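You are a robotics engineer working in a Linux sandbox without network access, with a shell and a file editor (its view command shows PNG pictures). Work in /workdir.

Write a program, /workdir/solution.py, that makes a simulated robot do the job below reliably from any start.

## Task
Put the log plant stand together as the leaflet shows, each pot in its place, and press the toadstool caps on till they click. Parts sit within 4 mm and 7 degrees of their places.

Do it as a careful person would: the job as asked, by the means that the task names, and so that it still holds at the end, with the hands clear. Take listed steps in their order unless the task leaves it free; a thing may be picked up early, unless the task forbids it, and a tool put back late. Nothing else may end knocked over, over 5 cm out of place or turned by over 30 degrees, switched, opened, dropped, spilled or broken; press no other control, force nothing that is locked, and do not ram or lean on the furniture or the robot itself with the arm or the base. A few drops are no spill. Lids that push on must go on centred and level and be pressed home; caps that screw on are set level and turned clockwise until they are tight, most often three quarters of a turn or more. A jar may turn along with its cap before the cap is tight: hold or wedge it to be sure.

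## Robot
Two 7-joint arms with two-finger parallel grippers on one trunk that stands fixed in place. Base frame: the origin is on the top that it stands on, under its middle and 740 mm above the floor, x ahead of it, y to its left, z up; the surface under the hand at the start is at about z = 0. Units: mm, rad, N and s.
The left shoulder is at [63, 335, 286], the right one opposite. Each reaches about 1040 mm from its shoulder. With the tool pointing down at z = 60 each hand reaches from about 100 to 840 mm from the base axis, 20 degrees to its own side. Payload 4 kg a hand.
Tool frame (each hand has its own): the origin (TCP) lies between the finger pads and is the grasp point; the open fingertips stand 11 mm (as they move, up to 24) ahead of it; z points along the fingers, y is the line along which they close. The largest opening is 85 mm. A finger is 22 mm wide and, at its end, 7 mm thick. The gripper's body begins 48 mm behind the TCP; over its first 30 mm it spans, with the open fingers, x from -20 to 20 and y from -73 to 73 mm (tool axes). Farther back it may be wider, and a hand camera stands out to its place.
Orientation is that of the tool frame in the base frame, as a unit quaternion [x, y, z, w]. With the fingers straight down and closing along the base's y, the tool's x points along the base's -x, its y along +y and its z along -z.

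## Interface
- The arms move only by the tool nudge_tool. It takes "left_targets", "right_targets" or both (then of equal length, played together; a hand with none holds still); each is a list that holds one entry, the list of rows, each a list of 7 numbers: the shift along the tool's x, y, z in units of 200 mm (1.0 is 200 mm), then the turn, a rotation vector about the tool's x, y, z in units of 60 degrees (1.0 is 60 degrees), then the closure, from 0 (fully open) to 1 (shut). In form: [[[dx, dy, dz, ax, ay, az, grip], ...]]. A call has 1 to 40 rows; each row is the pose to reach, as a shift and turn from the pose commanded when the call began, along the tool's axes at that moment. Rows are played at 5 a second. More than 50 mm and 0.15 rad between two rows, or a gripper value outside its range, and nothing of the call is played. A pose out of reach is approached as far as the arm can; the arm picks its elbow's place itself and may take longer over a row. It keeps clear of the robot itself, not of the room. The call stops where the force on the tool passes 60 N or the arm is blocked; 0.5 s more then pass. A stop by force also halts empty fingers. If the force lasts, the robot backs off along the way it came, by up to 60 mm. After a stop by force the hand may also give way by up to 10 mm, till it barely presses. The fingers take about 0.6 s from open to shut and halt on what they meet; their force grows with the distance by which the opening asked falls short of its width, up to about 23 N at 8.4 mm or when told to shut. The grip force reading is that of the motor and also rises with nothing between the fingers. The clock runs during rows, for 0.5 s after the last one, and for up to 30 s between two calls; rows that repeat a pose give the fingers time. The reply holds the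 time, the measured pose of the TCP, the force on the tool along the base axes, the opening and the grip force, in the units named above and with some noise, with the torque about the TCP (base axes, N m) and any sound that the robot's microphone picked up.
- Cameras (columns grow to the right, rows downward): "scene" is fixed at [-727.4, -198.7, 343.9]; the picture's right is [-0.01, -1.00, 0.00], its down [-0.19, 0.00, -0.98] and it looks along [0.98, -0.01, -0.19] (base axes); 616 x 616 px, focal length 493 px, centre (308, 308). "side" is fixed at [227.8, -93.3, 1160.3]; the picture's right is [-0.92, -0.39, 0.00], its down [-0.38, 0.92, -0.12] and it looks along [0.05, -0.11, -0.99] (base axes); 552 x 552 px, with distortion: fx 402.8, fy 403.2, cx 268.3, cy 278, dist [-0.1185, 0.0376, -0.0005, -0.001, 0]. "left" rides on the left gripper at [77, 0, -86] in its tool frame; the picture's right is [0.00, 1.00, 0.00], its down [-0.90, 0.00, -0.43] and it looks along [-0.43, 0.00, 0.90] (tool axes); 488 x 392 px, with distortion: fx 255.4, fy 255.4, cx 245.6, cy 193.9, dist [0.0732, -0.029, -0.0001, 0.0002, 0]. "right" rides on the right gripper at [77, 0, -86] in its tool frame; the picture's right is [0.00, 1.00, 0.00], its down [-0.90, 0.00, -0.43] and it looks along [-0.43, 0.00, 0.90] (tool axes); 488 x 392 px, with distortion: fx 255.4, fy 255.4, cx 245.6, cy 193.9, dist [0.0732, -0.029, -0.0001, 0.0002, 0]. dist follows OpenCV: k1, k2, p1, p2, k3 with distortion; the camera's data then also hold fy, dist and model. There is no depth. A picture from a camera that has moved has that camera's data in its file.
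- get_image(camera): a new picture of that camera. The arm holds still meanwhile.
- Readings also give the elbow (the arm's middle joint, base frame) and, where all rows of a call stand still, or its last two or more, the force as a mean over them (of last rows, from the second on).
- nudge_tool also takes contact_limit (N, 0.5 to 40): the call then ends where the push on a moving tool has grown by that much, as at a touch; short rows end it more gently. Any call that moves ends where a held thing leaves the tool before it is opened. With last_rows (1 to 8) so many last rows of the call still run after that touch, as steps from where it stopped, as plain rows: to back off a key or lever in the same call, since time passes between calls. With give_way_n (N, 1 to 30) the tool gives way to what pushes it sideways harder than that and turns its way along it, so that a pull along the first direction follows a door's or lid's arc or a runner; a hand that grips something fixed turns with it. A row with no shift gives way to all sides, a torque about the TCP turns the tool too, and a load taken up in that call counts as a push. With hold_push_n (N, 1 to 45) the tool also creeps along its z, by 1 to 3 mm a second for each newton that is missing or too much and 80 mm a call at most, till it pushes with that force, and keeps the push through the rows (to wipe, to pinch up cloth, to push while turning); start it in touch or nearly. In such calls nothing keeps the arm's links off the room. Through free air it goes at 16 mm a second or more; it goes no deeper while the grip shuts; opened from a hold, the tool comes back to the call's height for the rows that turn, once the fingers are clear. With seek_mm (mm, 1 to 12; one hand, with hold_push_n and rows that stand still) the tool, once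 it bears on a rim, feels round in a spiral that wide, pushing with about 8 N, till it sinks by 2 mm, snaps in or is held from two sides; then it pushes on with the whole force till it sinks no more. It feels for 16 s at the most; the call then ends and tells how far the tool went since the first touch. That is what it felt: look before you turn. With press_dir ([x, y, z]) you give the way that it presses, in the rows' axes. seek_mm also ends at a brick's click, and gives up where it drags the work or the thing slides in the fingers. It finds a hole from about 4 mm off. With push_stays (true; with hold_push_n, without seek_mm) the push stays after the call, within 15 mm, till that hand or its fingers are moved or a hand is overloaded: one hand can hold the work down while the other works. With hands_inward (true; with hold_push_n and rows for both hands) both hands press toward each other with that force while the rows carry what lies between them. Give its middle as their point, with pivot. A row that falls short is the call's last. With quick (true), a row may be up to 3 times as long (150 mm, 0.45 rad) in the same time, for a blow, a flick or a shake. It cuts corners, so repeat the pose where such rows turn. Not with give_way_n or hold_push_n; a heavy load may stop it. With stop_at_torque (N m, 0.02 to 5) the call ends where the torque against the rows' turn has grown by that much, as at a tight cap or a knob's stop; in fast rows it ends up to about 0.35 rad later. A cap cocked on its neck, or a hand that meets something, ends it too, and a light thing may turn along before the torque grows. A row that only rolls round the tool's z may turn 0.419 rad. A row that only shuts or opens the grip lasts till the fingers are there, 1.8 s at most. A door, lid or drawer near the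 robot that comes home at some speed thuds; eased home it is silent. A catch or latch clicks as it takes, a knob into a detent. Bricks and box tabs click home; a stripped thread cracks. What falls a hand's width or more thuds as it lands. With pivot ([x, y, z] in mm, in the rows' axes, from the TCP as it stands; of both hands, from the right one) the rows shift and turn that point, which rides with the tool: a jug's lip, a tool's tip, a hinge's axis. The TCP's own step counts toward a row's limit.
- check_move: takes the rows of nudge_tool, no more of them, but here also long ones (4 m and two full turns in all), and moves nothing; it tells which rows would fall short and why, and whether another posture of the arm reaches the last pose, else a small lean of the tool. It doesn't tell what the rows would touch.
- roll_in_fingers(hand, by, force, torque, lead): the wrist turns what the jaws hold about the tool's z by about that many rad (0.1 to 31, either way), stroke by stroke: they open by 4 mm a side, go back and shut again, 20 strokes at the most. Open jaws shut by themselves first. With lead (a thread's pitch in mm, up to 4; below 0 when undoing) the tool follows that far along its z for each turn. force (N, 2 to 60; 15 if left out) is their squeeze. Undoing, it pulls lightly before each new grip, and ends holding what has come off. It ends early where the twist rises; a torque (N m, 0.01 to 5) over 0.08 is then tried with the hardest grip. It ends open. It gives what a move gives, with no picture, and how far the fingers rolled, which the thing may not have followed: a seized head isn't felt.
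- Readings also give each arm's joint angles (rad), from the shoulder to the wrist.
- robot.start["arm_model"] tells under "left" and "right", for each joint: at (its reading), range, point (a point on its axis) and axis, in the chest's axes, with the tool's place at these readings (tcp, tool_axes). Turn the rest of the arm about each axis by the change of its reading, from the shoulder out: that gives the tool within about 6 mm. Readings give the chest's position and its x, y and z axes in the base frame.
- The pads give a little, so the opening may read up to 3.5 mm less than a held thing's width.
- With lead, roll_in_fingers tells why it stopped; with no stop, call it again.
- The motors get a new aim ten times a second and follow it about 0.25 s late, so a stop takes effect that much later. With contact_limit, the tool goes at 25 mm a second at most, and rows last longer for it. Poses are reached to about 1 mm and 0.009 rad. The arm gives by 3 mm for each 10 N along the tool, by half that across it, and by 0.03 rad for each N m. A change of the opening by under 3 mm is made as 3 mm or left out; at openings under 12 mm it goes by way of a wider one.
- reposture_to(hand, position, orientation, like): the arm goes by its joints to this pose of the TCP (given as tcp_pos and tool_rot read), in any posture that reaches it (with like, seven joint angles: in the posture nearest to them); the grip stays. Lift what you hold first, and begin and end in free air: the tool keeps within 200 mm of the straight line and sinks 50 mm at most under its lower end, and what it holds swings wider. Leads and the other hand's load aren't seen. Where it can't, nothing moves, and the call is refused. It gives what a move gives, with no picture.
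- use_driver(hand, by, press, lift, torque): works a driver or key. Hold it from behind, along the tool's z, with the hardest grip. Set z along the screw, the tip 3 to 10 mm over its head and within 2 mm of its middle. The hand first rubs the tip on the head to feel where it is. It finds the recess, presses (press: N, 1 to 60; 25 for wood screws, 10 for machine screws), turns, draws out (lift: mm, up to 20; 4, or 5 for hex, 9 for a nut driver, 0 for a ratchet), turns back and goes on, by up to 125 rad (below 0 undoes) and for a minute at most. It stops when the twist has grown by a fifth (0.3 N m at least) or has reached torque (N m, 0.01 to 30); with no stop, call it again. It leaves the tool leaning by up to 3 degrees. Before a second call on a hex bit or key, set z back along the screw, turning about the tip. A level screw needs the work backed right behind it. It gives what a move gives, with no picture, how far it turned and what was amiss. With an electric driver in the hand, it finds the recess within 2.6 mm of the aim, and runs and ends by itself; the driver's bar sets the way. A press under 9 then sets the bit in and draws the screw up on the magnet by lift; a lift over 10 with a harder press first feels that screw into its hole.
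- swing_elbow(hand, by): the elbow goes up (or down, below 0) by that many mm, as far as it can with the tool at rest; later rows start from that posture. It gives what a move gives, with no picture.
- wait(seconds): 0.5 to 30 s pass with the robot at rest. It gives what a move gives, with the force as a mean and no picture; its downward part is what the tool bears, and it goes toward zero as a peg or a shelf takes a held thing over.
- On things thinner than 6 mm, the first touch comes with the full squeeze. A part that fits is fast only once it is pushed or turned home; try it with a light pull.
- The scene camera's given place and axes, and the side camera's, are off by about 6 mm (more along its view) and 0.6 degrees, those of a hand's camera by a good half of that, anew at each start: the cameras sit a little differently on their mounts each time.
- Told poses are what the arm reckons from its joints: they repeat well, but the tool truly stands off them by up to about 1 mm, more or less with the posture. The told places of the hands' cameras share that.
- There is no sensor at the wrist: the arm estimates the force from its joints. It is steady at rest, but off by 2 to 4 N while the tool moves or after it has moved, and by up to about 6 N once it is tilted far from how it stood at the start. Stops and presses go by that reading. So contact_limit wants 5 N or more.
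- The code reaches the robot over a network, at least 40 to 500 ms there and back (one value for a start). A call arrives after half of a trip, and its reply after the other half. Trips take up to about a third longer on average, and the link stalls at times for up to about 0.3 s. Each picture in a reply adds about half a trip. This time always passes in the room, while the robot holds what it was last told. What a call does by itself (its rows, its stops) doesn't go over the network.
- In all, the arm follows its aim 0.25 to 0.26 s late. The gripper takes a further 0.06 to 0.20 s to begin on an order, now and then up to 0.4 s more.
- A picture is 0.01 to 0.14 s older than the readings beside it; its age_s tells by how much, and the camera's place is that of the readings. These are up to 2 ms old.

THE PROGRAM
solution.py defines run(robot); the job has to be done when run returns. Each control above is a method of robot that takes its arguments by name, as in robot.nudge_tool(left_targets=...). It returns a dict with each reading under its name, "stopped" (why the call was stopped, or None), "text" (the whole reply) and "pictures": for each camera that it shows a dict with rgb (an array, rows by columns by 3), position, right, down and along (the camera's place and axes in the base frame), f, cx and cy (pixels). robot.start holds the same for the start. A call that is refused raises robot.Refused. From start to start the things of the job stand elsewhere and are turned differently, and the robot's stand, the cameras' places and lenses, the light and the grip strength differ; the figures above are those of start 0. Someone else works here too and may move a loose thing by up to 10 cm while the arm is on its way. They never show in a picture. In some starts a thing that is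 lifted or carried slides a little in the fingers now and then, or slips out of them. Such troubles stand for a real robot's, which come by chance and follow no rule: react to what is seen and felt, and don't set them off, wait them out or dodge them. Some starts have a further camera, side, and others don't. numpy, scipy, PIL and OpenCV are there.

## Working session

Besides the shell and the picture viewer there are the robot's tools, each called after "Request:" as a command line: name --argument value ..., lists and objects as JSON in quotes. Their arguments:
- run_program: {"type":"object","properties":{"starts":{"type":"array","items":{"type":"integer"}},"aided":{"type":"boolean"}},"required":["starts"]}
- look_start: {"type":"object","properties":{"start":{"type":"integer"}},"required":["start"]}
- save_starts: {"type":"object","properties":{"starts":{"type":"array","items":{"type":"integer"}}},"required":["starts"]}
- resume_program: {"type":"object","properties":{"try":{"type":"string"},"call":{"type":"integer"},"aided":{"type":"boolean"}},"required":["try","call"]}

Start 0 reads:
time_s: 0.0
left_tcp_pos: [542.8, -27.8, 286.8]
left_tool_rot: [-0.001, 1.0, 0.0, 0.0]
left_ft_force: [0.0, 0.0, 0.0]
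left_wrist_torque: [0.0, 0.0, 0.0]
left_finger_gap: 85.3
left_finger_force: 0.0
left_joint angles: [0.569, 0.759, -0.178, 0.808, 0.122, 1.583, 2.443]
left_elbow: [306.1, 179.0, 592.1]
right_tcp_pos: [435.7, -537.3, 311.7]
right_tool_rot: [-0.001, 1.0, 0.001, 0.0]
right_ft_force: [0.0, 0.0, 0.0]
right_wrist_torque: [0.0, 0.0, 0.0]
right_finger_gap: 85.3
right_finger_force: 0.1
right_joint angles: [-0.073, 0.318, 0.606, 1.508, -0.183, 1.374, -2.45]
right_elbow: [194.1, -346.0, 684.0]
chest position: [-0.0, -0.2, 285.9]
chest axes: [[1.0, 0.0002, 0.0], [-0.0002, 1.0, 0.0], [0.0, 0.0, 1.0]]
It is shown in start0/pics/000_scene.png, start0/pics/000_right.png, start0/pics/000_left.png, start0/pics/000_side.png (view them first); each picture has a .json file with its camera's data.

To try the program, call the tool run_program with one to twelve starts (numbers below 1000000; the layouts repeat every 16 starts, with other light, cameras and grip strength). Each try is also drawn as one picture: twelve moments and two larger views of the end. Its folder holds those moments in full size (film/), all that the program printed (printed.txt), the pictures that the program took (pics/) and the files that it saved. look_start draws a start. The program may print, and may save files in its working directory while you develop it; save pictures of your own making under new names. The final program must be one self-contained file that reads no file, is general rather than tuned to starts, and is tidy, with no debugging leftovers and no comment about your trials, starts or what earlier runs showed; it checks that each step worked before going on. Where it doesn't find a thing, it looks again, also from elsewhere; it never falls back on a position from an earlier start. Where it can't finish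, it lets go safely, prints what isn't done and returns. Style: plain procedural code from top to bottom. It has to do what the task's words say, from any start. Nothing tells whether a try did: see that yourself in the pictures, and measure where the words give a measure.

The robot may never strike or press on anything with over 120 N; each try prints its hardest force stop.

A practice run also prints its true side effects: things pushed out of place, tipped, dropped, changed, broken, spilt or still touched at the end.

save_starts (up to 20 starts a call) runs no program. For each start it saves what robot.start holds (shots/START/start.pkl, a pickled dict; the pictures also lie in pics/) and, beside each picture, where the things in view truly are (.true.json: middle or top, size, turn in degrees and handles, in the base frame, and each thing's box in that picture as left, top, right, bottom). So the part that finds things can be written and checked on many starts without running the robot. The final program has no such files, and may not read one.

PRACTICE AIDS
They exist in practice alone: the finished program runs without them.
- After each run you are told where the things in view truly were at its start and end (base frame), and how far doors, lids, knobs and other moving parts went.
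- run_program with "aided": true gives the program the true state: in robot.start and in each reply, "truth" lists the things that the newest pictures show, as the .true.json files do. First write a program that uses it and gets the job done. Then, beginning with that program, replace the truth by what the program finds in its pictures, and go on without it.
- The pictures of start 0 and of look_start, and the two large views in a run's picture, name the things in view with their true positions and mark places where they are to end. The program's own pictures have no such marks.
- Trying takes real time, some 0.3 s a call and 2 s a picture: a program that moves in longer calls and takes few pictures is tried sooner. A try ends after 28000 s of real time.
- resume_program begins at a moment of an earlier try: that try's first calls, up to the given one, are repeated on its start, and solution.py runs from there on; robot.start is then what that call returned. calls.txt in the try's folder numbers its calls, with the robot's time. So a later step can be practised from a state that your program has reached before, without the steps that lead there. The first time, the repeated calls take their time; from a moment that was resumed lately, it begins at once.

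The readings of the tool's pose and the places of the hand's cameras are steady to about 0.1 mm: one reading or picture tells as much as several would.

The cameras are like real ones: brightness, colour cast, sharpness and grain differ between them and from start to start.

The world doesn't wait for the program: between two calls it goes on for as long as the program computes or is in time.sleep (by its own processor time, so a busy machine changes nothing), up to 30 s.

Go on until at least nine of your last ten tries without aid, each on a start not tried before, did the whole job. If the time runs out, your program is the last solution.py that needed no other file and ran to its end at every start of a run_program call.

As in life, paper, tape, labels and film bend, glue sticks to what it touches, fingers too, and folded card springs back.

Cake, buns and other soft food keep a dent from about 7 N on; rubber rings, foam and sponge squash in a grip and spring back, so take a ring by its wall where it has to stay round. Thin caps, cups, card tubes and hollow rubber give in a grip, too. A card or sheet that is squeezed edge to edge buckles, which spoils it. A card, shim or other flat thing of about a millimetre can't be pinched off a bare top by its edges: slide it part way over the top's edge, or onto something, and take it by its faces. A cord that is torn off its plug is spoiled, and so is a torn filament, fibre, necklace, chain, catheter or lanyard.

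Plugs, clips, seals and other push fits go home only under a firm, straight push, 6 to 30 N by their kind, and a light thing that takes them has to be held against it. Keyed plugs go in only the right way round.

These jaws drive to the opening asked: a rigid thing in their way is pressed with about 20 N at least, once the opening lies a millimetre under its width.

```bash
cd /workdir; ls -laR . | head -50; for f in start0/pics/*.json; do echo $f; cat $f; echo; done; nproc; free -g; python3 -V
```

```text
.:
total 16
drwxr-xr-x  4 agent agent 4096 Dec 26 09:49 .
drwxr-xr-x 22 root  root  4096 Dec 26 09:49 ..
drwxr-xr-x  2 agent agent 4096 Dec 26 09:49 pics
drwxr-xr-x  3 agent agent 4096 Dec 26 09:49 start0

./pics:
total 8
drwxr-xr-x 2 agent agent 4096 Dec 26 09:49 .
drwxr-xr-x 4 agent agent 4096 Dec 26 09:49 ..

./start0:
total 12
drwxr-xr-x 3 agent agent 4096 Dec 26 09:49 .
drwxr-xr-x 4 agent agent 4096 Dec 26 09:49 ..
drwxr-xr-x 2 agent agent 4096 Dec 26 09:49 pics

./start0/pics:
total 1428
drwxr-xr-x 2 agent agent   4096 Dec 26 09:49 .
drwxr-xr-x 3 agent agent   4096 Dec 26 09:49 ..
-rw-r--r-- 1 agent agent    269 Jan  1  1970 000_left.json
-rw-r--r-- 1 agent agent 292407 Jan  1  1970 000_left.png
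-rw-r--r-- 1 agent agent    271 Jan  1  1970 000_right.json
-rw-r--r-- 1 agent agent 257343 Jan  1  1970 000_right.png
-rw-r--r-- 1 agent agent    198 Jan  1  1970 000_scene.json
-rw-r--r-- 1 agent agent 504880 Jan  1  1970 000_scene.png
-rw-r--r-- 1 agent agent    273 Jan  1  1970 000_side.json
-rw-r--r-- 1 agent agent 374929 Jan  1  1970 000_side.png
start0/pics/000_left.json
{"position": [466.3, -28.3, 372.8], "right": [-0.0018, 1.0, 0.0008], "down": [0.9027, 0.0013, 0.4304], "along": [0.4304, 0.0015, -0.9027], "f": 255.4, "cx": 245.6, "cy": 193.9, "fy": 255.4, "dist": [0.0732, -0.029, -0.0001, 0.0002, 0], "model": "radial", "age_s": 0.02}
start0/pics/000_right.json
{"position": [358.7, -536.2, 397.7], "right": [-0.0021, 1.0, 0.0008], "down": [0.9028, 0.0015, 0.4301], "along": [0.4301, 0.0016, -0.9028], "f": 255.4, "cx": 245.6, "cy": 193.9, "fy": 255.4, "dist": [0.0732, -0.029, -0.0001, 0.0002, 0], "model": "radial", "age_s": 0.026}
start0/pics/000_scene.json
{"position": [-727.4, -198.7, 343.9], "right": [-0.0117, -0.9999, 0.0], "down": [-0.1924, 0.0023, -0.9813], "along": [0.9813, -0.0115, -0.1924], "f": 493.3, "cx": 308.0, "cy": 308.0, "age_s": 0.024}
start0/pics/000_side.json
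{"position": [227.8, -93.3, 1160.3], "right": [-0.922, -0.3872, 0.0], "down": [-0.3845, 0.9155, -0.1183], "along": [0.0458, -0.109, -0.993], "f": 402.8, "cx": 268.3, "cy": 278.0, "fy": 403.2, "dist": [-0.1185, 0.0376, -0.0005, -0.001, 0], "model": "radial", "age_s": 0.038}
2
               total        used        free      shared  buff/cache   available
Mem:               3           0           3           0           0           3
Swap:              0           0           0
Python 3.13.15
```

View /workdir/start0/pics/000_scene.png

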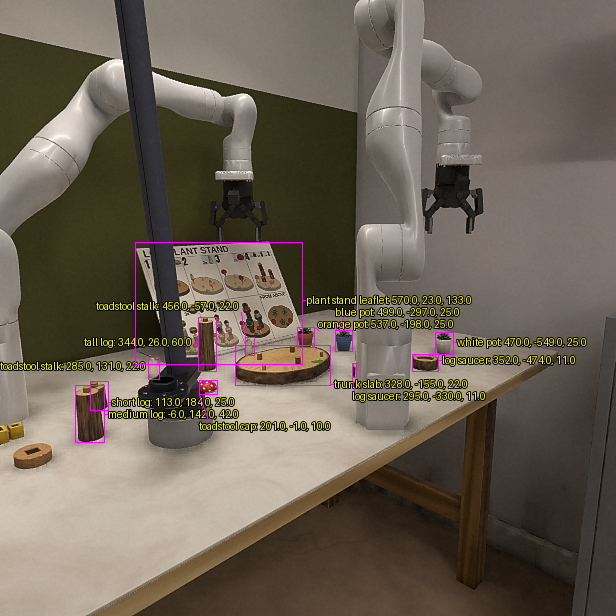

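View /workdir/start0/pics/000_right.png

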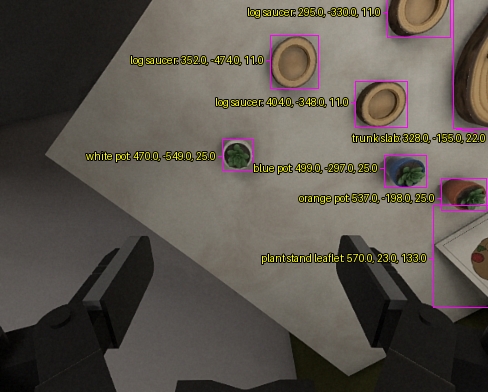

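View /workdir/start0/pics/000_left.png

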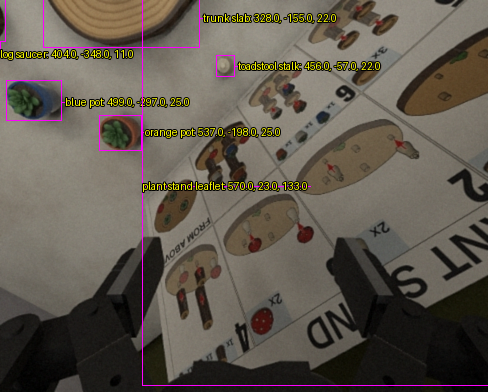

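View /workdir/start0/pics/000_side.png

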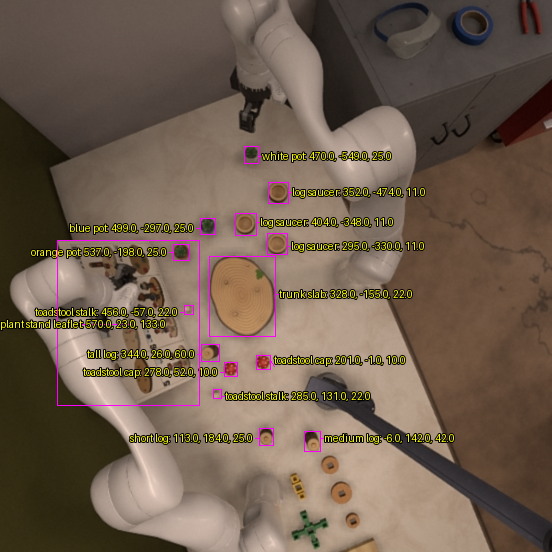

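Request:
save_starts --starts '[0,1,2,3,4,5,6,7,8,9,10,11,12,13,14,15]'

```text
shots/0: start.pkl, pics/000_scene.true.json, pics/000_right.true.json, pics/000_left.true.json, pics/000_side.true.json
shots/1: start.pkl, pics/000_scene.true.json, pics/000_right.true.json, pics/000_left.true.json, pics/000_side.true.json
shots/2: start.pkl, pics/000_scene.true.json, pics/000_right.true.json, pics/000_left.true.json, pics/000_side.true.json
shots/3: start.pkl, pics/000_scene.true.json, pics/000_right.true.json, pics/000_left.true.json, pics/000_side.true.json
shots/4: start.pkl, pics/000_scene.true.json, pics/000_right.true.json, pics/000_left.true.json, pics/000_side.true.json
shots/5: start.pkl, pics/000_scene.true.json, pics/000_right.true.json, pics/000_left.true.json, pics/000_side.true.json
shots/6: start.pkl, pics/000_scene.true.json, pics/000_right.true.json, pics/000_left.true.json, pics/000_side.true.json
shots/7: start.pkl, pics/000_scene.true.json, pics/000_right.true.json, pics/000_left.true.json, pics/000_side.true.json
shots/8: start.pkl, pics/000_scene.true.json, pics/000_right.true.json, pics/000_left.true.json, pics/000_side.true.json
shots/9: start.pkl, pics/000_scene.true.json, pics/000_right.true.json, pics/000_left.true.json, pics/000_side.true.json
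shots/10: start.pkl, pics/000_scene.true.json, pics/000_right.true.json, pics/000_left.true.json, pics/000_side.true.json
shots/11: start.pkl, pics/000_scene.true.json, pics/000_right.true.json, pics/000_left.true.json, pics/000_side.true.json
shots/12: start.pkl, pics/000_scene.true.json, pics/000_right.true.json, pics/000_left.true.json, pics/000_side.true.json
shots/13: start.pkl, pics/000_scene.true.json, pics/000_right.true.json, pics/000_left.true.json, pics/000_side.true.json
shots/14: start.pkl, pics/000_scene.true.json, pics/000_right.true.json, pics/000_left.true.json, pics/000_side.true.json
shots/15: start.pkl, pics/000_scene.true.json, pics/000_right.true.json, pics/000_left.true.json, pics/000_side.true.json
```

```bash
cd /workdir; ls -R shots/0 shots/1; cat shots/0/pics/000_side.true.json; echo; python3 -c "
import pickle
s=pickle.load(open('shots/0/start.pkl','rb'))
for k,v in s.items():
    if k=='pictures':
        for c,p in v.items(): print(c,{a:(b if a!='rgb' else b.shape) for a,b in p.items()})
    else: print(k,repr(v))
"; pip list 2>/dev/null
```

```text
shots/0:
pics
start.pkl

shots/0/pics:
000_left.json
000_left.png
000_left.true.json
000_right.json
000_right.png
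000_right.true.json
000_scene.json
000_scene.png
000_scene.true.json
000_side.json
000_side.png
000_side.true.json

shots/1:
pics
start.pkl

shots/1/pics:
000_left.json
000_left.png
000_left.true.json
000_right.json
000_right.png
000_right.true.json
000_scene.json
000_scene.png
000_scene.true.json
000_side.json
000_side.png
000_side.true.json
{"time_s": 0.0, "things": [{"name": "trunk slab", "centre": [328.0, -155.0, 22.0], "size": [236.0, 177.0, 43.0], "yaw": -45.0, "tilt": 0, "foot_top_z": [0.0, 43.0], "box": [209, 256, 275, 336]}, {"name": "tall log", "centre": [344.0, 26.0, 60.0], "size": [37.0, 35.0, 119.0], "yaw": -74.0, "tilt": 0, "foot_top_z": [0.0, 119.0], "box": [201, 344, 219, 361]}, {"name": "log saucer", "centre": [295.0, -330.0, 11.0], "size": [58.0, 58.0, 22.0], "yaw": -110.0, "tilt": 0, "foot_top_z": [0.0, 22.0], "box": [267, 233, 287, 254]}, {"name": "orange pot", "centre": [537.0, -198.0, 25.0], "size": [44.0, 44.0, 50.0], "yaw": 21.0, "tilt": 0, "foot_top_z": [0.0, 50.0], "box": [173, 244, 189, 260]}, {"name": "medium log", "centre": [-6.0, 142.0, 42.0], "size": [37.0, 35.0, 84.0], "yaw": 146.0, "tilt": 0, "foot_top_z": [0.0, 84.0], "box": [304, 431, 320, 451]}, {"name": "log saucer", "centre": [404.0, -348.0, 11.0], "size": [58.0, 58.0, 22.0], "yaw": -45.0, "tilt": 0, "foot_top_z": [0.0, 22.0], "box": [235, 213, 256, 235]}, {"name": "white pot", "centre": [470.0, -549.0, 25.0], "size": [44.0, 44.0, 50.0], "yaw": 44.0, "tilt": 0, "foot_top_z": [0.0, 50.0], "box": [244, 146, 258, 163]}, {"name": "short log", "centre": [113.0, 184.0, 25.0], "size": [37.0, 35.0, 49.0], "yaw": -134.0, "tilt": 0, "foot_top_z": [0.0, 49.0], "box": [259, 428, 273, 445]}, {"name": "log saucer", "centre": [352.0, -474.0, 11.0], "size": [58.0, 58.0, 22.0], "yaw": -14.0, "tilt":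 0, "foot_top_z": [0.0, 22.0], "box": [268, 182, 288, 203]}, {"name": "blue pot", "centre": [499.0, -297.0, 25.0], "size": [44.0, 44.0, 50.0], "yaw": -47.0, "tilt": 0, "foot_top_z": [0.0, 50.0], "box": [200, 218, 215, 234]}, {"name": "toadstool stalk", "centre": [285.0, 131.0, 22.0], "size": [22.0, 21.0, 44.0], "yaw": 140.0, "tilt": 0, "foot_top_z": [0.0, 44.0], "box": [213, 389, 221, 398]}, {"name": "toadstool stalk", "centre": [456.0, -57.0, 22.0], "size": [22.0, 21.0, 44.0], "yaw": 43.0, "tilt": 0, "foot_top_z": [0.0, 44.0], "box": [184, 305, 193, 314]}, {"name": "toadstool cap", "centre": [278.0, 52.0, 10.0], "size": [39.0, 37.0, 20.0], "yaw": 56.0, "tilt": 0, "foot_top_z": [0.0, 20.0], "box": [224, 362, 237, 376]}, {"name": "toadstool cap", "centre": [201.0, -1.0, 10.0], "size": [39.0, 37.0, 20.0], "yaw": -153.0, "tilt": 0, "foot_top_z": [0.0, 20.0], "box": [256, 355, 270, 369]}, {"name": "plant stand leaflet", "centre": [570.0, 23.0, 133.0], "size": [420.0, 193.0, 265.0], "yaw": -45.0, "tilt": 0, "foot_top_z": [0.0, 265.0], "box": [57, 240, 199, 405]}]}
stopped None
text 'time_s: 0.0\nleft_tcp_pos: [542.8, -27.8, 286.8]\nleft_tool_rot: [-0.001, 1.0, 0.0, 0.0]\nleft_ft_force: [0.0, 0.0, 0.0]\nleft_wrist_torque: [0.0, 0.0, 0.0]\nleft_finger_gap: 85.3\nleft_finger_force: 0.0\nleft_joint angles: [0.569, 0.759, -0.178, 0.808, 0.122, 1.583, 2.443]\nleft_elbow: [306.1, 179.0, 592.1]\nright_tcp_pos: [435.7, -537.3, 311.7]\nright_tool_rot: [-0.001, 1.0, 0.001, 0.0]\nright_ft_force: [0.0, 0.0, 0.0]\nright_wrist_torque: [0.0, 0.0, 0.0]\nright_finger_gap: 85.3\nright_finger_force: 0.1\nright_joint angles: [-0.073, 0.318, 0.606, 1.508, -0.183, 1.374, -2.45]\nright_elbow: [194.1, -346.0, 684.0]\nchest position: [-0.0, -0.2, 285.9]\nchest axes: [[1.0, 0.0002, 0.0], [-0.0002, 1.0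, 0.0], [0.0, 0.0, 1.0]]'
time_s 0.0
left_tcp_pos [542.8, -27.8, 286.8]
left_tool_rot [-0.001, 1.0, 0.0, 0.0]
left_ft_force [0.0, 0.0, 0.0]
left_wrist_torque [0.0, 0.0, 0.0]
left_finger_gap 85.3
left_finger_force 0.0
left_joint angles [0.569, 0.759, -0.178, 0.808, 0.122, 1.583, 2.443]
left_elbow [306.1, 179.0, 592.1]
right_tcp_pos [435.7, -537.3, 311.7]
right_tool_rot [-0.001, 1.0, 0.001, 0.0]
right_ft_force [0.0, 0.0, 0.0]
right_wrist_torque [0.0, 0.0, 0.0]
right_finger_gap 85.3
right_finger_force 0.1
right_joint angles [-0.073, 0.318, 0.606, 1.508, -0.183, 1.374, -2.45]
right_elbow [194.1, -346.0, 684.0]
chest position [-0.0, -0.2, 285.9]
chest axes [[1.0, 0.0002, 0.0], [-0.0002, 1.0, 0.0], [0.0, 0.0, 1.0]]
scene {'position': array([-727.4, -198.7,  343.9]), 'right': array([-0.0117, -0.9999,  0.    ]), 'down': array([-0.1924,  0.0023, -0.9813]), 'along': array([ 0.9813, -0.0115, -0.1924]), 'f': 493.3, 'cx': 308.0, 'cy': 308.0, 'age_s': 0.024, 'rgb': (616, 616, 3)}
right {'position': array([ 358.7, -536.2,  397.7]), 'right': array([-2.1e-03,  1.0e+00,  8.0e-04]), 'down': array([0.9028, 0.0015, 0.4301]), 'along': array([ 0.4301,  0.0016, -0.9028]), 'f': 255.4, 'cx': 245.6, 'cy': 193.9, 'fy': 255.4, 'dist': array([ 0.0732, -0.029 , -0.0001,  0.0002,  0.    ]), 'model': 'radial', 'age_s': 0.026, 'rgb': (392, 488, 3)}
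left {'position': array([466.3, -28.3, 372.8]), 'right': array([-1.8e-03,  1.0e+00,  8.0e-04]), 'down': array([0.9027, 0.0013, 0.4304]), 'along': array([ 0.4304,  0.0015, -0.9027]), 'f': 255.4, 'cx': 245.6, 'cy': 193.9, 'fy': 255.4, 'dist': array([ 0.0732, -0.029 , -0.0001,  0.0002,  0.    ]), 'model': 'radial', 'age_s': 0.02, 'rgb': (392, 488, 3)}
side {'position': array([ 227.8,  -93.3, 1160.3]), 'right': array([-0.922 , -0.3872,  0.    ]), 'down': array([-0.3845,  0.9155, -0.1183]), 'along': array([ 0.0458, -0.109 , -0.993 ]), 'f': 402.8, 'cx': 268.3, 'cy': 278.0, 'fy': 403.2, 'dist': array([-0.1185,  0.0376, -0.0005, -0.001 ,  0.    ]), 'model': 'radial', 'age_s': 0.038, 'rgb': (552, 552, 3)}
arm_model {'left': {'at': [0.56933, 0.75939, -0.1782, 0.80739, 0.1227, 1.58354, 2.44311], 'range': [[-3.05433, 3.05433], [-2.19911, 2.19911], [-3.05433, 3.05433], [0.03491, 2.53073], [-3.05433, 3.05433], [-2.04204, 2.04204], [-3.05433, 3.05433]], 'point': [[60.0, 330.0, -128.3], [62.9, 334.5, 0.0], [188.3, 261.8, 152.6], [306.3, 178.9, 306.0], [461.9, 40.1, 309.2], [542.9, -28.1, 310.5], [542.8, -28.1, 143.0]], 'axis': [[0.0, 0.0, -1.0], [0.5391, 0.8423, 0.0], [0.5799, -0.3712, 0.7252], [0.6388, 0.7596, -0.1221], [0.7662, -0.6425, 0.0118], [0.6425, 0.7663, 0.0002], [-0.0005, 0.0007, -1.0]], 'slides': [False, False, False, False, False, False, False], 'tcp': [542.7, -28.0, 1.0], 'tool_axes': [[-1.0, -0.0007, 0.0005], [-0.0007, 1.0, 0.0007], [-0.0005, 0.0007, -1.0]]}, 'right': {'at': [-0.07348, 0.31782, 0.60528, 1.50744, -0.18291, 1.3741, -2.44957], 'range': [[-3.05433, 3.05433], [-2.19911, 2.19911], [-3.05433, 3.05433], [0.03491, 2.53073], [-3.05433, 3.05433], [-2.04204, 2.04204], [-3.05433, 3.05433]], 'point': [[60.0, -330.0, -128.3], [59.6, -335.4, 0.0], [124.7, -346.5, 199.9],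 [194.1, -346.4, 398.6], [355.4, -471.7, 356.5], [435.6, -537.7, 335.7], [435.6, -537.4, 168.3]], 'axis': [[0.0, 0.0, 1.0], [0.0734, 0.9973, 0.0], [-0.3117, 0.0229, -0.9499], [0.5993, 0.7805, -0.1778], [-0.7556, 0.6249, 0.1963], [0.6374, 0.7705, 0.0005], [0.0004, -0.001, 1.0]], 'slides': [False, False, False, False, False, False, False], 'tcp': [435.6, -537.3, 26.2], 'tool_axes': [[-1.0, -0.0009, 0.0004], [-0.0009, 1.0, 0.001], [-0.0004, 0.001, -1.0]]}}
```

```bash
cd /workdir; mkdir -p dev view; cat > dev/mont.py <<'E'
import pickle,sys,numpy as np,cv2
def sheet(ims,cols,fn):
    h=max(i.shape[0] for i in ims); w=max(i.shape[1] for i in ims)
    rows=(len(ims)+cols-1)//cols
    S=np.zeros((rows*h,cols*w,3),np.uint8)
    for k,i in enumerate(ims):
        if i.ndim==2: i=np.dstack([i]*3)
        S[k//cols*h:k//cols*h+i.shape[0],k%cols*w:k%cols*w+i.shape[1]]=i
    cv2.imwrite(fn,S[...,::-1])
if __name__=='__main__':
    for cam in ['scene','side']:
        ims=[]
        for n in range(16):
            s=pickle.load(open(f'shots/{n}/start.pkl','rb'))
            if cam in s['pictures']:
                im=s['pictures'][cam]['rgb'].copy()
                cv2.putText(im,str(n),(10,30),0,1,(255,255,0),2)
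                ims.append(im)
        for k in range(0,len(ims),6): sheet(ims[k:k+6],3,f'view/{cam}_{k//6}.png')
E
python3 dev/mont.py; ls view; python3 - <<'E'
import pickle,json,glob
for n in range(16):
    s=pickle.load(open(f'shots/{n}/start.pkl','rb'))
    print(n,list(s['pictures']),s['left_tcp_pos'],s['right_tcp_pos'],s['chest position'],s['left_tool_rot'],s['right_tool_rot'], [ (p['rgb'].shape,p['f']) for p in s['pictures'].values()], s['pictures']['scene']['position'])
    T={}
    for f in glob.glob(f'shots/{n}/pics/*.true.json'):
        for t in json.load(open(f))['things']:
            T[(t['name'],tuple(t['centre']))]=t
    print('   ',len(T),'; '.join(f"{k[0]} {[int(x) for x in k[1]]} y{int(t['yaw'])}"+(f" {t['size']}" if 'slab' in k[0] or 'leaflet' in k[0] else '')+(f" tilt{t['tilt']}" if t['tilt'] else '') for k,t in sorted(T.items())))
E
```

```text
scene_0.png
scene_1.png
scene_2.png
side_0.png
side_1.png
side_2.png
0 ['scene', 'right', 'left', 'side'] [542.8, -27.8, 286.8] [435.7, -537.3, 311.7] [-0.0, -0.2, 285.9] [-0.001, 1.0, 0.0, 0.0] [-0.001, 1.0, 0.001, 0.0] [((616, 616, 3), 493.3), ((392, 488, 3), 255.4), ((392, 488, 3), 255.4), ((552, 552, 3), 402.8)] [-727.4 -198.7  343.9]
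    15 blue pot [499, -297, 25] y-47; log saucer [295, -330, 11] y-110; log saucer [352, -474, 11] y-14; log saucer [404, -348, 11] y-45; medium log [-6, 142, 42] y146; orange pot [537, -198, 25] y21; plant stand leaflet [570, 23, 133] y-45 [420.0, 193.0, 265.0]; short log [113, 184, 25] y-134; tall log [344, 26, 60] y-74; toadstool cap [201, -1, 10] y-153; toadstool cap [278, 52, 10] y56; toadstool stalk [285, 131, 22] y140; toadstool stalk [456, -57, 22] y43; trunk slab [328, -155, 22] y-45 [236.0, 177.0, 43.0]; white pot [470, -549, 25] y44
1 ['scene', 'right', 'left', 'side'] [543.1, -16.2, 325.6] [379.9, -446.0, 319.7] [0.0, 0.1, 285.8] [0.001, 1.0, -0.001, 0.0] [0.0, 1.0, 0.0, 0.0] [((616, 616, 3), 738.3), ((392, 488, 3), 255.4), ((392, 488, 3), 255.4), ((552, 552, 3), 648.8)] [281.  691.3 469.6]
    15 blue pot [479, -116, 25] y122; log saucer [84, -521, 11] y-117; log saucer [174, -324, 11] y79; log saucer [352, -529, 11] y-73; medium log [73, -133, 42] y-102; orange pot [340, -400, 25] y70; plant stand leaflet [625, -235, 133] y-91 [420.0, 193.0, 265.0]; short log [237, -3, 25] y-48; tall log [142, -97, 60] y-47; toadstool cap [287, 206, 10] y177; toadstool cap [518, 20, 10] y98; toadstool stalk [168, -157, 22] y-11; toadstool stalk [497, -194, 22] y-76; trunk slab [322, -192, 22] y-90 [236.0, 177.0, 43.0]; white pot [173, -434, 25] y158
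2 ['scene', 'right', 'left', 'side'] [376.1, -16.8, 271.1] [399.4, -443.0, 293.8] [-0.0, -0.2, 285.8] [0.0, 1.0, 0.0, 0.0] [0.0, 1.0, 0.0, 0.0] [((616, 616, 3), 715.2), ((392, 488, 3), 255.4), ((392, 488, 3), 255.4), ((552, 552, 3), 448.7)] [-475.   275.9  431.8]
    15 blue pot [609, -368, 25] y151; log saucer [299, -392, 11] y-98; log saucer [461, -389, 11] y-99; log saucer [479, -237, 11] y-132; medium log [78, 203, 42] y-113; orange pot [614, -148, 25] y164; plant stand leaflet [472, 123, 133] y-44 [420.0, 193.0, 265.0]; short log [55, 74, 25] y-157; tall log [180, 169, 60] y109; toadstool cap [116, -188, 10] y138; toadstool cap [221, -315, 10] y-88; toadstool stalk [183, 40, 22] y-47; toadstool stalk [451, -70, 22] y-138; trunk slab [299, -151, 22] y-42 [236.0, 177.0, 43.0]; white pot [725, -217, 25] y-168
3 ['scene', 'right', 'left', 'side'] [375.7, 19.5, 273.6] [372.4, -269.0, 351.3] [-0.0, 0.0, 285.8] [0.0, 1.0, 0.0, 0.001] [-0.002, 1.0, -0.001, 0.0] [((616, 616, 3), 822.3), ((392, 488, 3), 255.4), ((392, 488, 3), 255.4), ((552, 552, 3), 478.6)] [-578.7  281.1  433.8]
    15 blue pot [409, -359, 25] y-47; log saucer [162, -194, 11] y-56; log saucer [391, -241, 11] y128; log saucer [605, -384, 11] y132; medium log [-52, 200, 42] y-9; orange pot [387, 6, 25] y65; plant stand leaflet [521, 82, 133] y-46 [420.0, 193.0, 265.0]; short log [186, 67, 25] y102; tall log [72, 143, 60] y-151; toadstool cap [66, -91, 10] y28; toadstool cap [219, 141, 10] y38; toadstool stalk [264, 180, 22] y96; toadstool stalk [516, -225, 22] y144; trunk slab [276, -90, 22] y-41 [236.0, 177.0, 43.0]; white pot [499, -160, 25] y85
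4 ['scene', 'right', 'left', 'side'] [375.1, -21.0, 253.4] [457.9, -530.7, 245.9] [0.1, 0.0, 285.8] [0.0, 1.0, 0.0, 0.0] [0.0, 1.0, 0.0, 0.0] [((616, 616, 3), 846.2), ((392, 488, 3), 255.4), ((392, 488, 3), 255.4), ((552, 552, 3), 564.6)] [-1676.3   361.8   811.5]
    15 blue pot [613, -365, 25] y18; log saucer [281, -335, 11] y112; log saucer [514, -201, 11] y158; log saucer [547, -425, 11] y-139; medium log [235, 174, 42] y-32; orange pot [231, -255, 25] y69; plant stand leaflet [505, 77, 133] y-48 [420.0, 193.0, 265.0]; short log [247, 76, 25] y-66; tall log [128, -231, 60] y164; toadstool cap [117, 24, 10] y-109; toadstool cap [353, 10, 10] y143; toadstool stalk [188, 2, 22] y-139; toadstool stalk [311, 45, 22] y101; trunk slab [293, -120, 22] y-45 [236.0, 177.0, 43.0]; white pot [682, -233, 25] y106
5 ['scene', 'right', 'left', 'side'] [543.0, -9.5, 340.0] [411.6, -629.7, 279.9] [-0.1, 0.0, 285.9] [0.0, 1.0, 0.0, 0.0] [0.0, 1.0, 0.0, 0.001] [((616, 616, 3), 846.2), ((392, 488, 3), 255.4), ((392, 488, 3), 255.4), ((552, 552, 3), 468.6)] [-815.   375.4  479.1]
    15 blue pot [528, -310, 25] y-163; log saucer [274, -404, 11] y-168; log saucer [355, -342, 11] y98; log saucer [520, -480, 11] y62; medium log [62, -236, 42] y-28; orange pot [431, -291, 25] y162; plant stand leaflet [420, 32, 133] y-46 [420.0, 193.0, 265.0]; short log [167, 64, 25] y-153; tall log [110, -33, 60] y-109; toadstool cap [48, 80, 10] y123; toadstool cap [119, 193, 10] y91; toadstool stalk [176, -346, 22] y19; toadstool stalk [358, -128, 22] y-87; trunk slab [222, -190, 22] y-45 [236.0, 177.0, 43.0]; white pot [630, -290, 25] y108
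6 ['scene', 'right', 'left', 'side'] [541.6, -41.3, 318.1] [443.9, -518.1, 343.4] [0.3, -0.1, 285.8] [0.0, 1.0, 0.0, 0.0] [-0.001, 1.0, 0.0, 0.001] [((616, 616, 3), 466.2), ((392, 488, 3), 255.4), ((392, 488, 3), 255.4), ((552, 552, 3), 457.6)] [-688.8  -78.4  472.5]
    15 blue pot [576, -395, 25] y-97; log saucer [345, -489, 11] y173; log saucer [465, -376, 11] y7; log saucer [589, -585, 11] y111; medium log [214, 53, 42] y-41; orange pot [509, -283, 25] y-147; plant stand leaflet [505, -47, 133] y-45 [420.0, 193.0, 265.0]; short log [67, -89, 25] y-42; tall log [239, -119, 60] y-68; toadstool cap [93, 143, 10] y-176; toadstool cap [146, -181, 10] y-99; toadstool stalk [183, -28, 22] y40; toadstool stalk [344, -85, 22] y88; trunk slab [289, -276, 22] y-139 [236.0, 177.0, 43.0]; white pot [248, -578, 25] y-169
7 ['scene', 'right', 'left', 'side'] [539.7, -63.8, 299.1] [371.4, -396.3, 317.2] [0.0, 0.1, 285.8] [-0.001, 1.0, 0.0, 0.001] [-0.001, 1.0, 0.001, 0.0] [((616, 616, 3), 597.9), ((392, 488, 3), 255.4), ((392, 488, 3), 255.4), ((552, 552, 3), 533.3)] [-580.6  167.5  444.6]
    15 blue pot [659, -168, 25] y164; log saucer [356, -281, 11] y-29; log saucer [509, -182, 11] y-78; log saucer [659, -399, 11] y-118; medium log [53, 172, 42] y-141; orange pot [488, -550, 25] y-119; plant stand leaflet [497, 96, 133] y-45 [420.0, 193.0, 265.0]; short log [107, 33, 25] y-30; tall log [239, 114, 60] y38; toadstool cap [100, -81, 10] y39; toadstool cap [175, 146, 10] y-59; toadstool stalk [119, 112, 22] y-88; toadstool stalk [303, 83, 22] y-137; trunk slab [247, -142, 22] y33 [236.0, 177.0, 43.0]; white pot [519, -340, 25] y-73
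8 ['scene', 'right', 'left', 'side'] [537.0, -78.5, 288.7] [366.4, -477.8, 324.2] [-0.1, -0.1, 285.7] [0.0, 1.0, 0.0, -0.001] [0.001, 1.0, 0.0, 0.0] [((616, 616, 3), 504.8), ((392, 488, 3), 255.4), ((392, 488, 3), 255.4), ((552, 552, 3), 668.6)] [  77.3  116.1 1085.9]
    15 blue pot [292, -428, 25] y-77; log saucer [399, -539, 11] y115; log saucer [466, -347, 11] y12; log saucer [602, -250, 11] y-134; medium log [83, 56, 42] y-156; orange pot [487, -164, 25] y167; plant stand leaflet [505, 24, 133] y-45 [420.0, 193.0, 265.0]; short log [132, -14, 25] y-10; tall log [224, 171, 60] y-75; toadstool cap [146, -124, 10] y51; toadstool cap [258, -348, 10] y100; toadstool stalk [69, 219, 22] y12; toadstool stalk [218, -35, 22] y60; trunk slab [306, -191, 22] y-43 [236.0, 177.0, 43.0]; white pot [728, -358, 25] y-92
9 ['scene', 'right', 'left', 'side'] [451.4, -86.8, 306.6] [437.0, -630.2, 304.7] [0.0, 0.2, 285.7] [0.0, 1.0, 0.0, 0.0] [0.0, 1.0, 0.0, 0.0] [((616, 616, 3), 846.2), ((392, 488, 3), 255.4), ((392, 488, 3), 255.4), ((552, 552, 3), 540.4)] [-1141.5   283.1   716.3]
    15 blue pot [515, -272, 25] y28; log saucer [260, -413, 11] y54; log saucer [529, -462, 11] y141; log saucer [623, -582, 11] y179; medium log [98, 71, 42] y-11; orange pot [485, -357, 25] y180; plant stand leaflet [505, -47, 133] y-45 [420.0, 193.0, 265.0]; short log [42, -130, 25] y-154; tall log [264, 61, 60] y132; toadstool cap [155, -218, 10] y7; toadstool cap [178, -94, 10] y-126; toadstool stalk [123, -76, 22] y62; toadstool stalk [191, -29, 22] y74; trunk slab [348, -196, 22] y-51 [236.0, 177.0, 43.0]; white pot [711, -423, 25] y61
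10 ['scene', 'right', 'left', 'side'] [542.8, -22.9, 341.3] [454.3, -600.6, 275.4] [-0.2, -0.1, 285.7] [0.0, 1.0, 0.0, 0.0] [0.001, 1.0, 0.0, 0.001] [((616, 616, 3), 538.0), ((392, 488, 3), 255.4), ((392, 488, 3), 255.4), ((552, 552, 3), 398.9)] [-198.9  399.   486.5]
    15 blue pot [304, -751, 25] y131; log saucer [268, -661, 11] y-98; log saucer [465, -319, 11] y26; log saucer [475, -633, 11] y-179; medium log [169, -138, 42] y2; orange pot [391, -475, 25] y-146; plant stand leaflet [624, -290, 133] y-90 [420.0, 193.0, 265.0]; short log [256, -17, 25] y51; tall log [474, -190, 60] y8; toadstool cap [387, -128, 10] y-17; toadstool cap [400, -3, 10] y136; toadstool stalk [236, -142, 22] y155; toadstool stalk [470, -101, 22] y-17; trunk slab [322, -292, 22] y-90 [236.0, 177.0, 43.0]; white pot [177, -320, 25] y-135
11 ['scene', 'right', 'left', 'side'] [543.2, 7.2, 316.9] [474.8, -590.1, 302.0] [0.1, -0.0, 285.8] [0.0, 1.0, 0.0, 0.0] [0.0, 1.0, -0.001, -0.001] [((616, 616, 3), 687.8), ((392, 488, 3), 255.4), ((392, 488, 3), 255.4), ((552, 552, 3), 497.0)] [-509.1   18.5  421.3]
    15 blue pot [549, -177, 25] y-143; log saucer [252, -324, 11] y-144; log saucer [436, -438, 11] y98; log saucer [554, -501, 11] y-146; medium log [184, -253, 42] y109; orange pot [644, -301, 25] y-77; plant stand leaflet [505, 95, 133] y-45 [420.0, 193.0, 265.0]; short log [274, 223, 25] y-129; tall log [266, 118, 60] y173; toadstool cap [53, -103, 10] y93; toadstool cap [139, -8, 10] y-59; toadstool stalk [34, 78, 22] y-104; toadstool stalk [162, 112, 22] y-155; trunk slab [315, -92, 22] y-105 [236.0, 177.0, 43.0]; white pot [428, -303, 25] y87
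12 ['scene', 'right', 'left', 'side'] [376.2, 3.4, 259.0] [376.0, -392.8, 312.8] [-0.2, 0.2, 285.7] [-0.001, 1.0, 0.0, 0.0] [0.0, 1.0, -0.001, 0.0] [((616, 616, 3), 797.9), ((392, 488, 3), 255.4), ((392, 488, 3), 255.4), ((552, 552, 3), 668.6)] [-946.3 -144.   599. ]
    15 blue pot [435, -288, 25] y6; log saucer [319, -362, 11] y141; log saucer [529, -497, 11] y-91; log saucer [638, -305, 11] y135; medium log [159, 294, 42] y112; orange pot [553, -268, 25] y-18; plant stand leaflet [487, 108, 133] y-45 [420.0, 193.0, 265.0]; short log [187, 53, 25] y-70; tall log [99, -183, 60] y34; toadstool cap [122, -10, 10] y14; toadstool cap [256, 102, 10] y-68; toadstool stalk [82, 75, 22] y-40; toadstool stalk [410, -191, 22] y73; trunk slab [280, -127, 22] y-141 [236.0, 177.0, 43.0]; white pot [569, -174, 25] y37
13 ['scene', 'right', 'left', 'side'] [539.5, -61.8, 301.6] [460.3, -476.6, 339.8] [-0.1, 0.0, 285.8] [0.0, 1.0, 0.0, 0.0] [-0.001, 1.0, 0.0, 0.0] [((616, 616, 3), 846.2), ((392, 488, 3), 255.4), ((392, 488, 3), 255.4), ((552, 552, 3), 430.6)] [-1261.9   529.9   686.5]
    15 blue pot [445, -274, 25] y27; log saucer [221, -362, 11] y-143; log saucer [374, -338, 11] y-125; log saucer [648, -262, 11] y99; medium log [245, 49, 42] y47; orange pot [429, -482, 25] y-98; plant stand leaflet [513, 79, 133] y-45 [420.0, 193.0, 265.0]; short log [118, 151, 25] y119; tall log [35, 235, 60] y24; toadstool cap [101, -173, 10] y107; toadstool cap [338, 27, 10] y54; toadstool stalk [127, -227, 22] y118; toadstool stalk [209, 153, 22] y172; trunk slab [309, -124, 22] y135 [236.0, 177.0, 43.0]; white pot [512, -232, 25] y-79
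14 ['scene', 'right', 'left', 'side'] [540.6, -55.9, 324.1] [429.5, -618.2, 305.7] [-0.1, -0.1, 285.9] [0.0, 1.0, 0.0, 0.0] [-0.001, 1.0, -0.001, 0.001] [((616, 616, 3), 821.7), ((392, 488, 3), 255.4), ((392, 488, 3), 255.4), ((552, 552, 3), 473.9)] [-541.6  356.5  378.4]
    15 blue pot [274, -295, 25] y53; log saucer [364, -343, 11] y104; log saucer [439, -244, 11] y-44; log saucer [626, -179, 11] y134; medium log [216, 152, 42] y55; orange pot [530, -260, 25] y78; plant stand leaflet [499, 84, 133] y-45 [420.0, 193.0, 265.0]; short log [8, 231, 25] y-146; tall log [181, -264, 60] y-143; toadstool cap [38, -172, 10] y-75; toadstool cap [347, 26, 10] y-166; toadstool stalk [-28, 122, 22] y-35; toadstool stalk [421, -73, 22] y47; trunk slab [293, -120, 22] y-45 [236.0, 177.0, 43.0]; white pot [451, -496, 25] y151
15 ['scene', 'right', 'left', 'side'] [536.2, -85.8, 295.1] [414.9, -530.1, 353.4] [-0.0, -0.0, 285.8] [0.0, 1.0, 0.0, 0.0] [0.0, 1.0, 0.0, 0.0] [((616, 616, 3), 631.4), ((392, 488, 3), 255.4), ((392, 488, 3), 255.4), ((552, 552, 3), 592.9)] [-211.3  454.   523.4]
    15 blue pot [589, -363, 25] y88; log saucer [258, -479, 11] y-9; log saucer [514, -415, 11] y-48; log saucer [621, -260, 11] y40; medium log [84, 121, 42] y69; orange pot [583, -475, 25] y-16; plant stand leaflet [477, -10, 133] y-44 [420.0, 193.0, 265.0]; short log [210, 133, 25] y97; tall log [210, -18, 60] y-174; toadstool cap [101, -160, 10] y-165; toadstool cap [308, -59, 10] y-114; toadstool stalk [-21, -144, 22] y-113; toadstool stalk [121, 44, 22] y-118; trunk slab [248, -240, 22] y38 [236.0, 177.0, 43.0]; white pot [162, -397, 25] y118
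```

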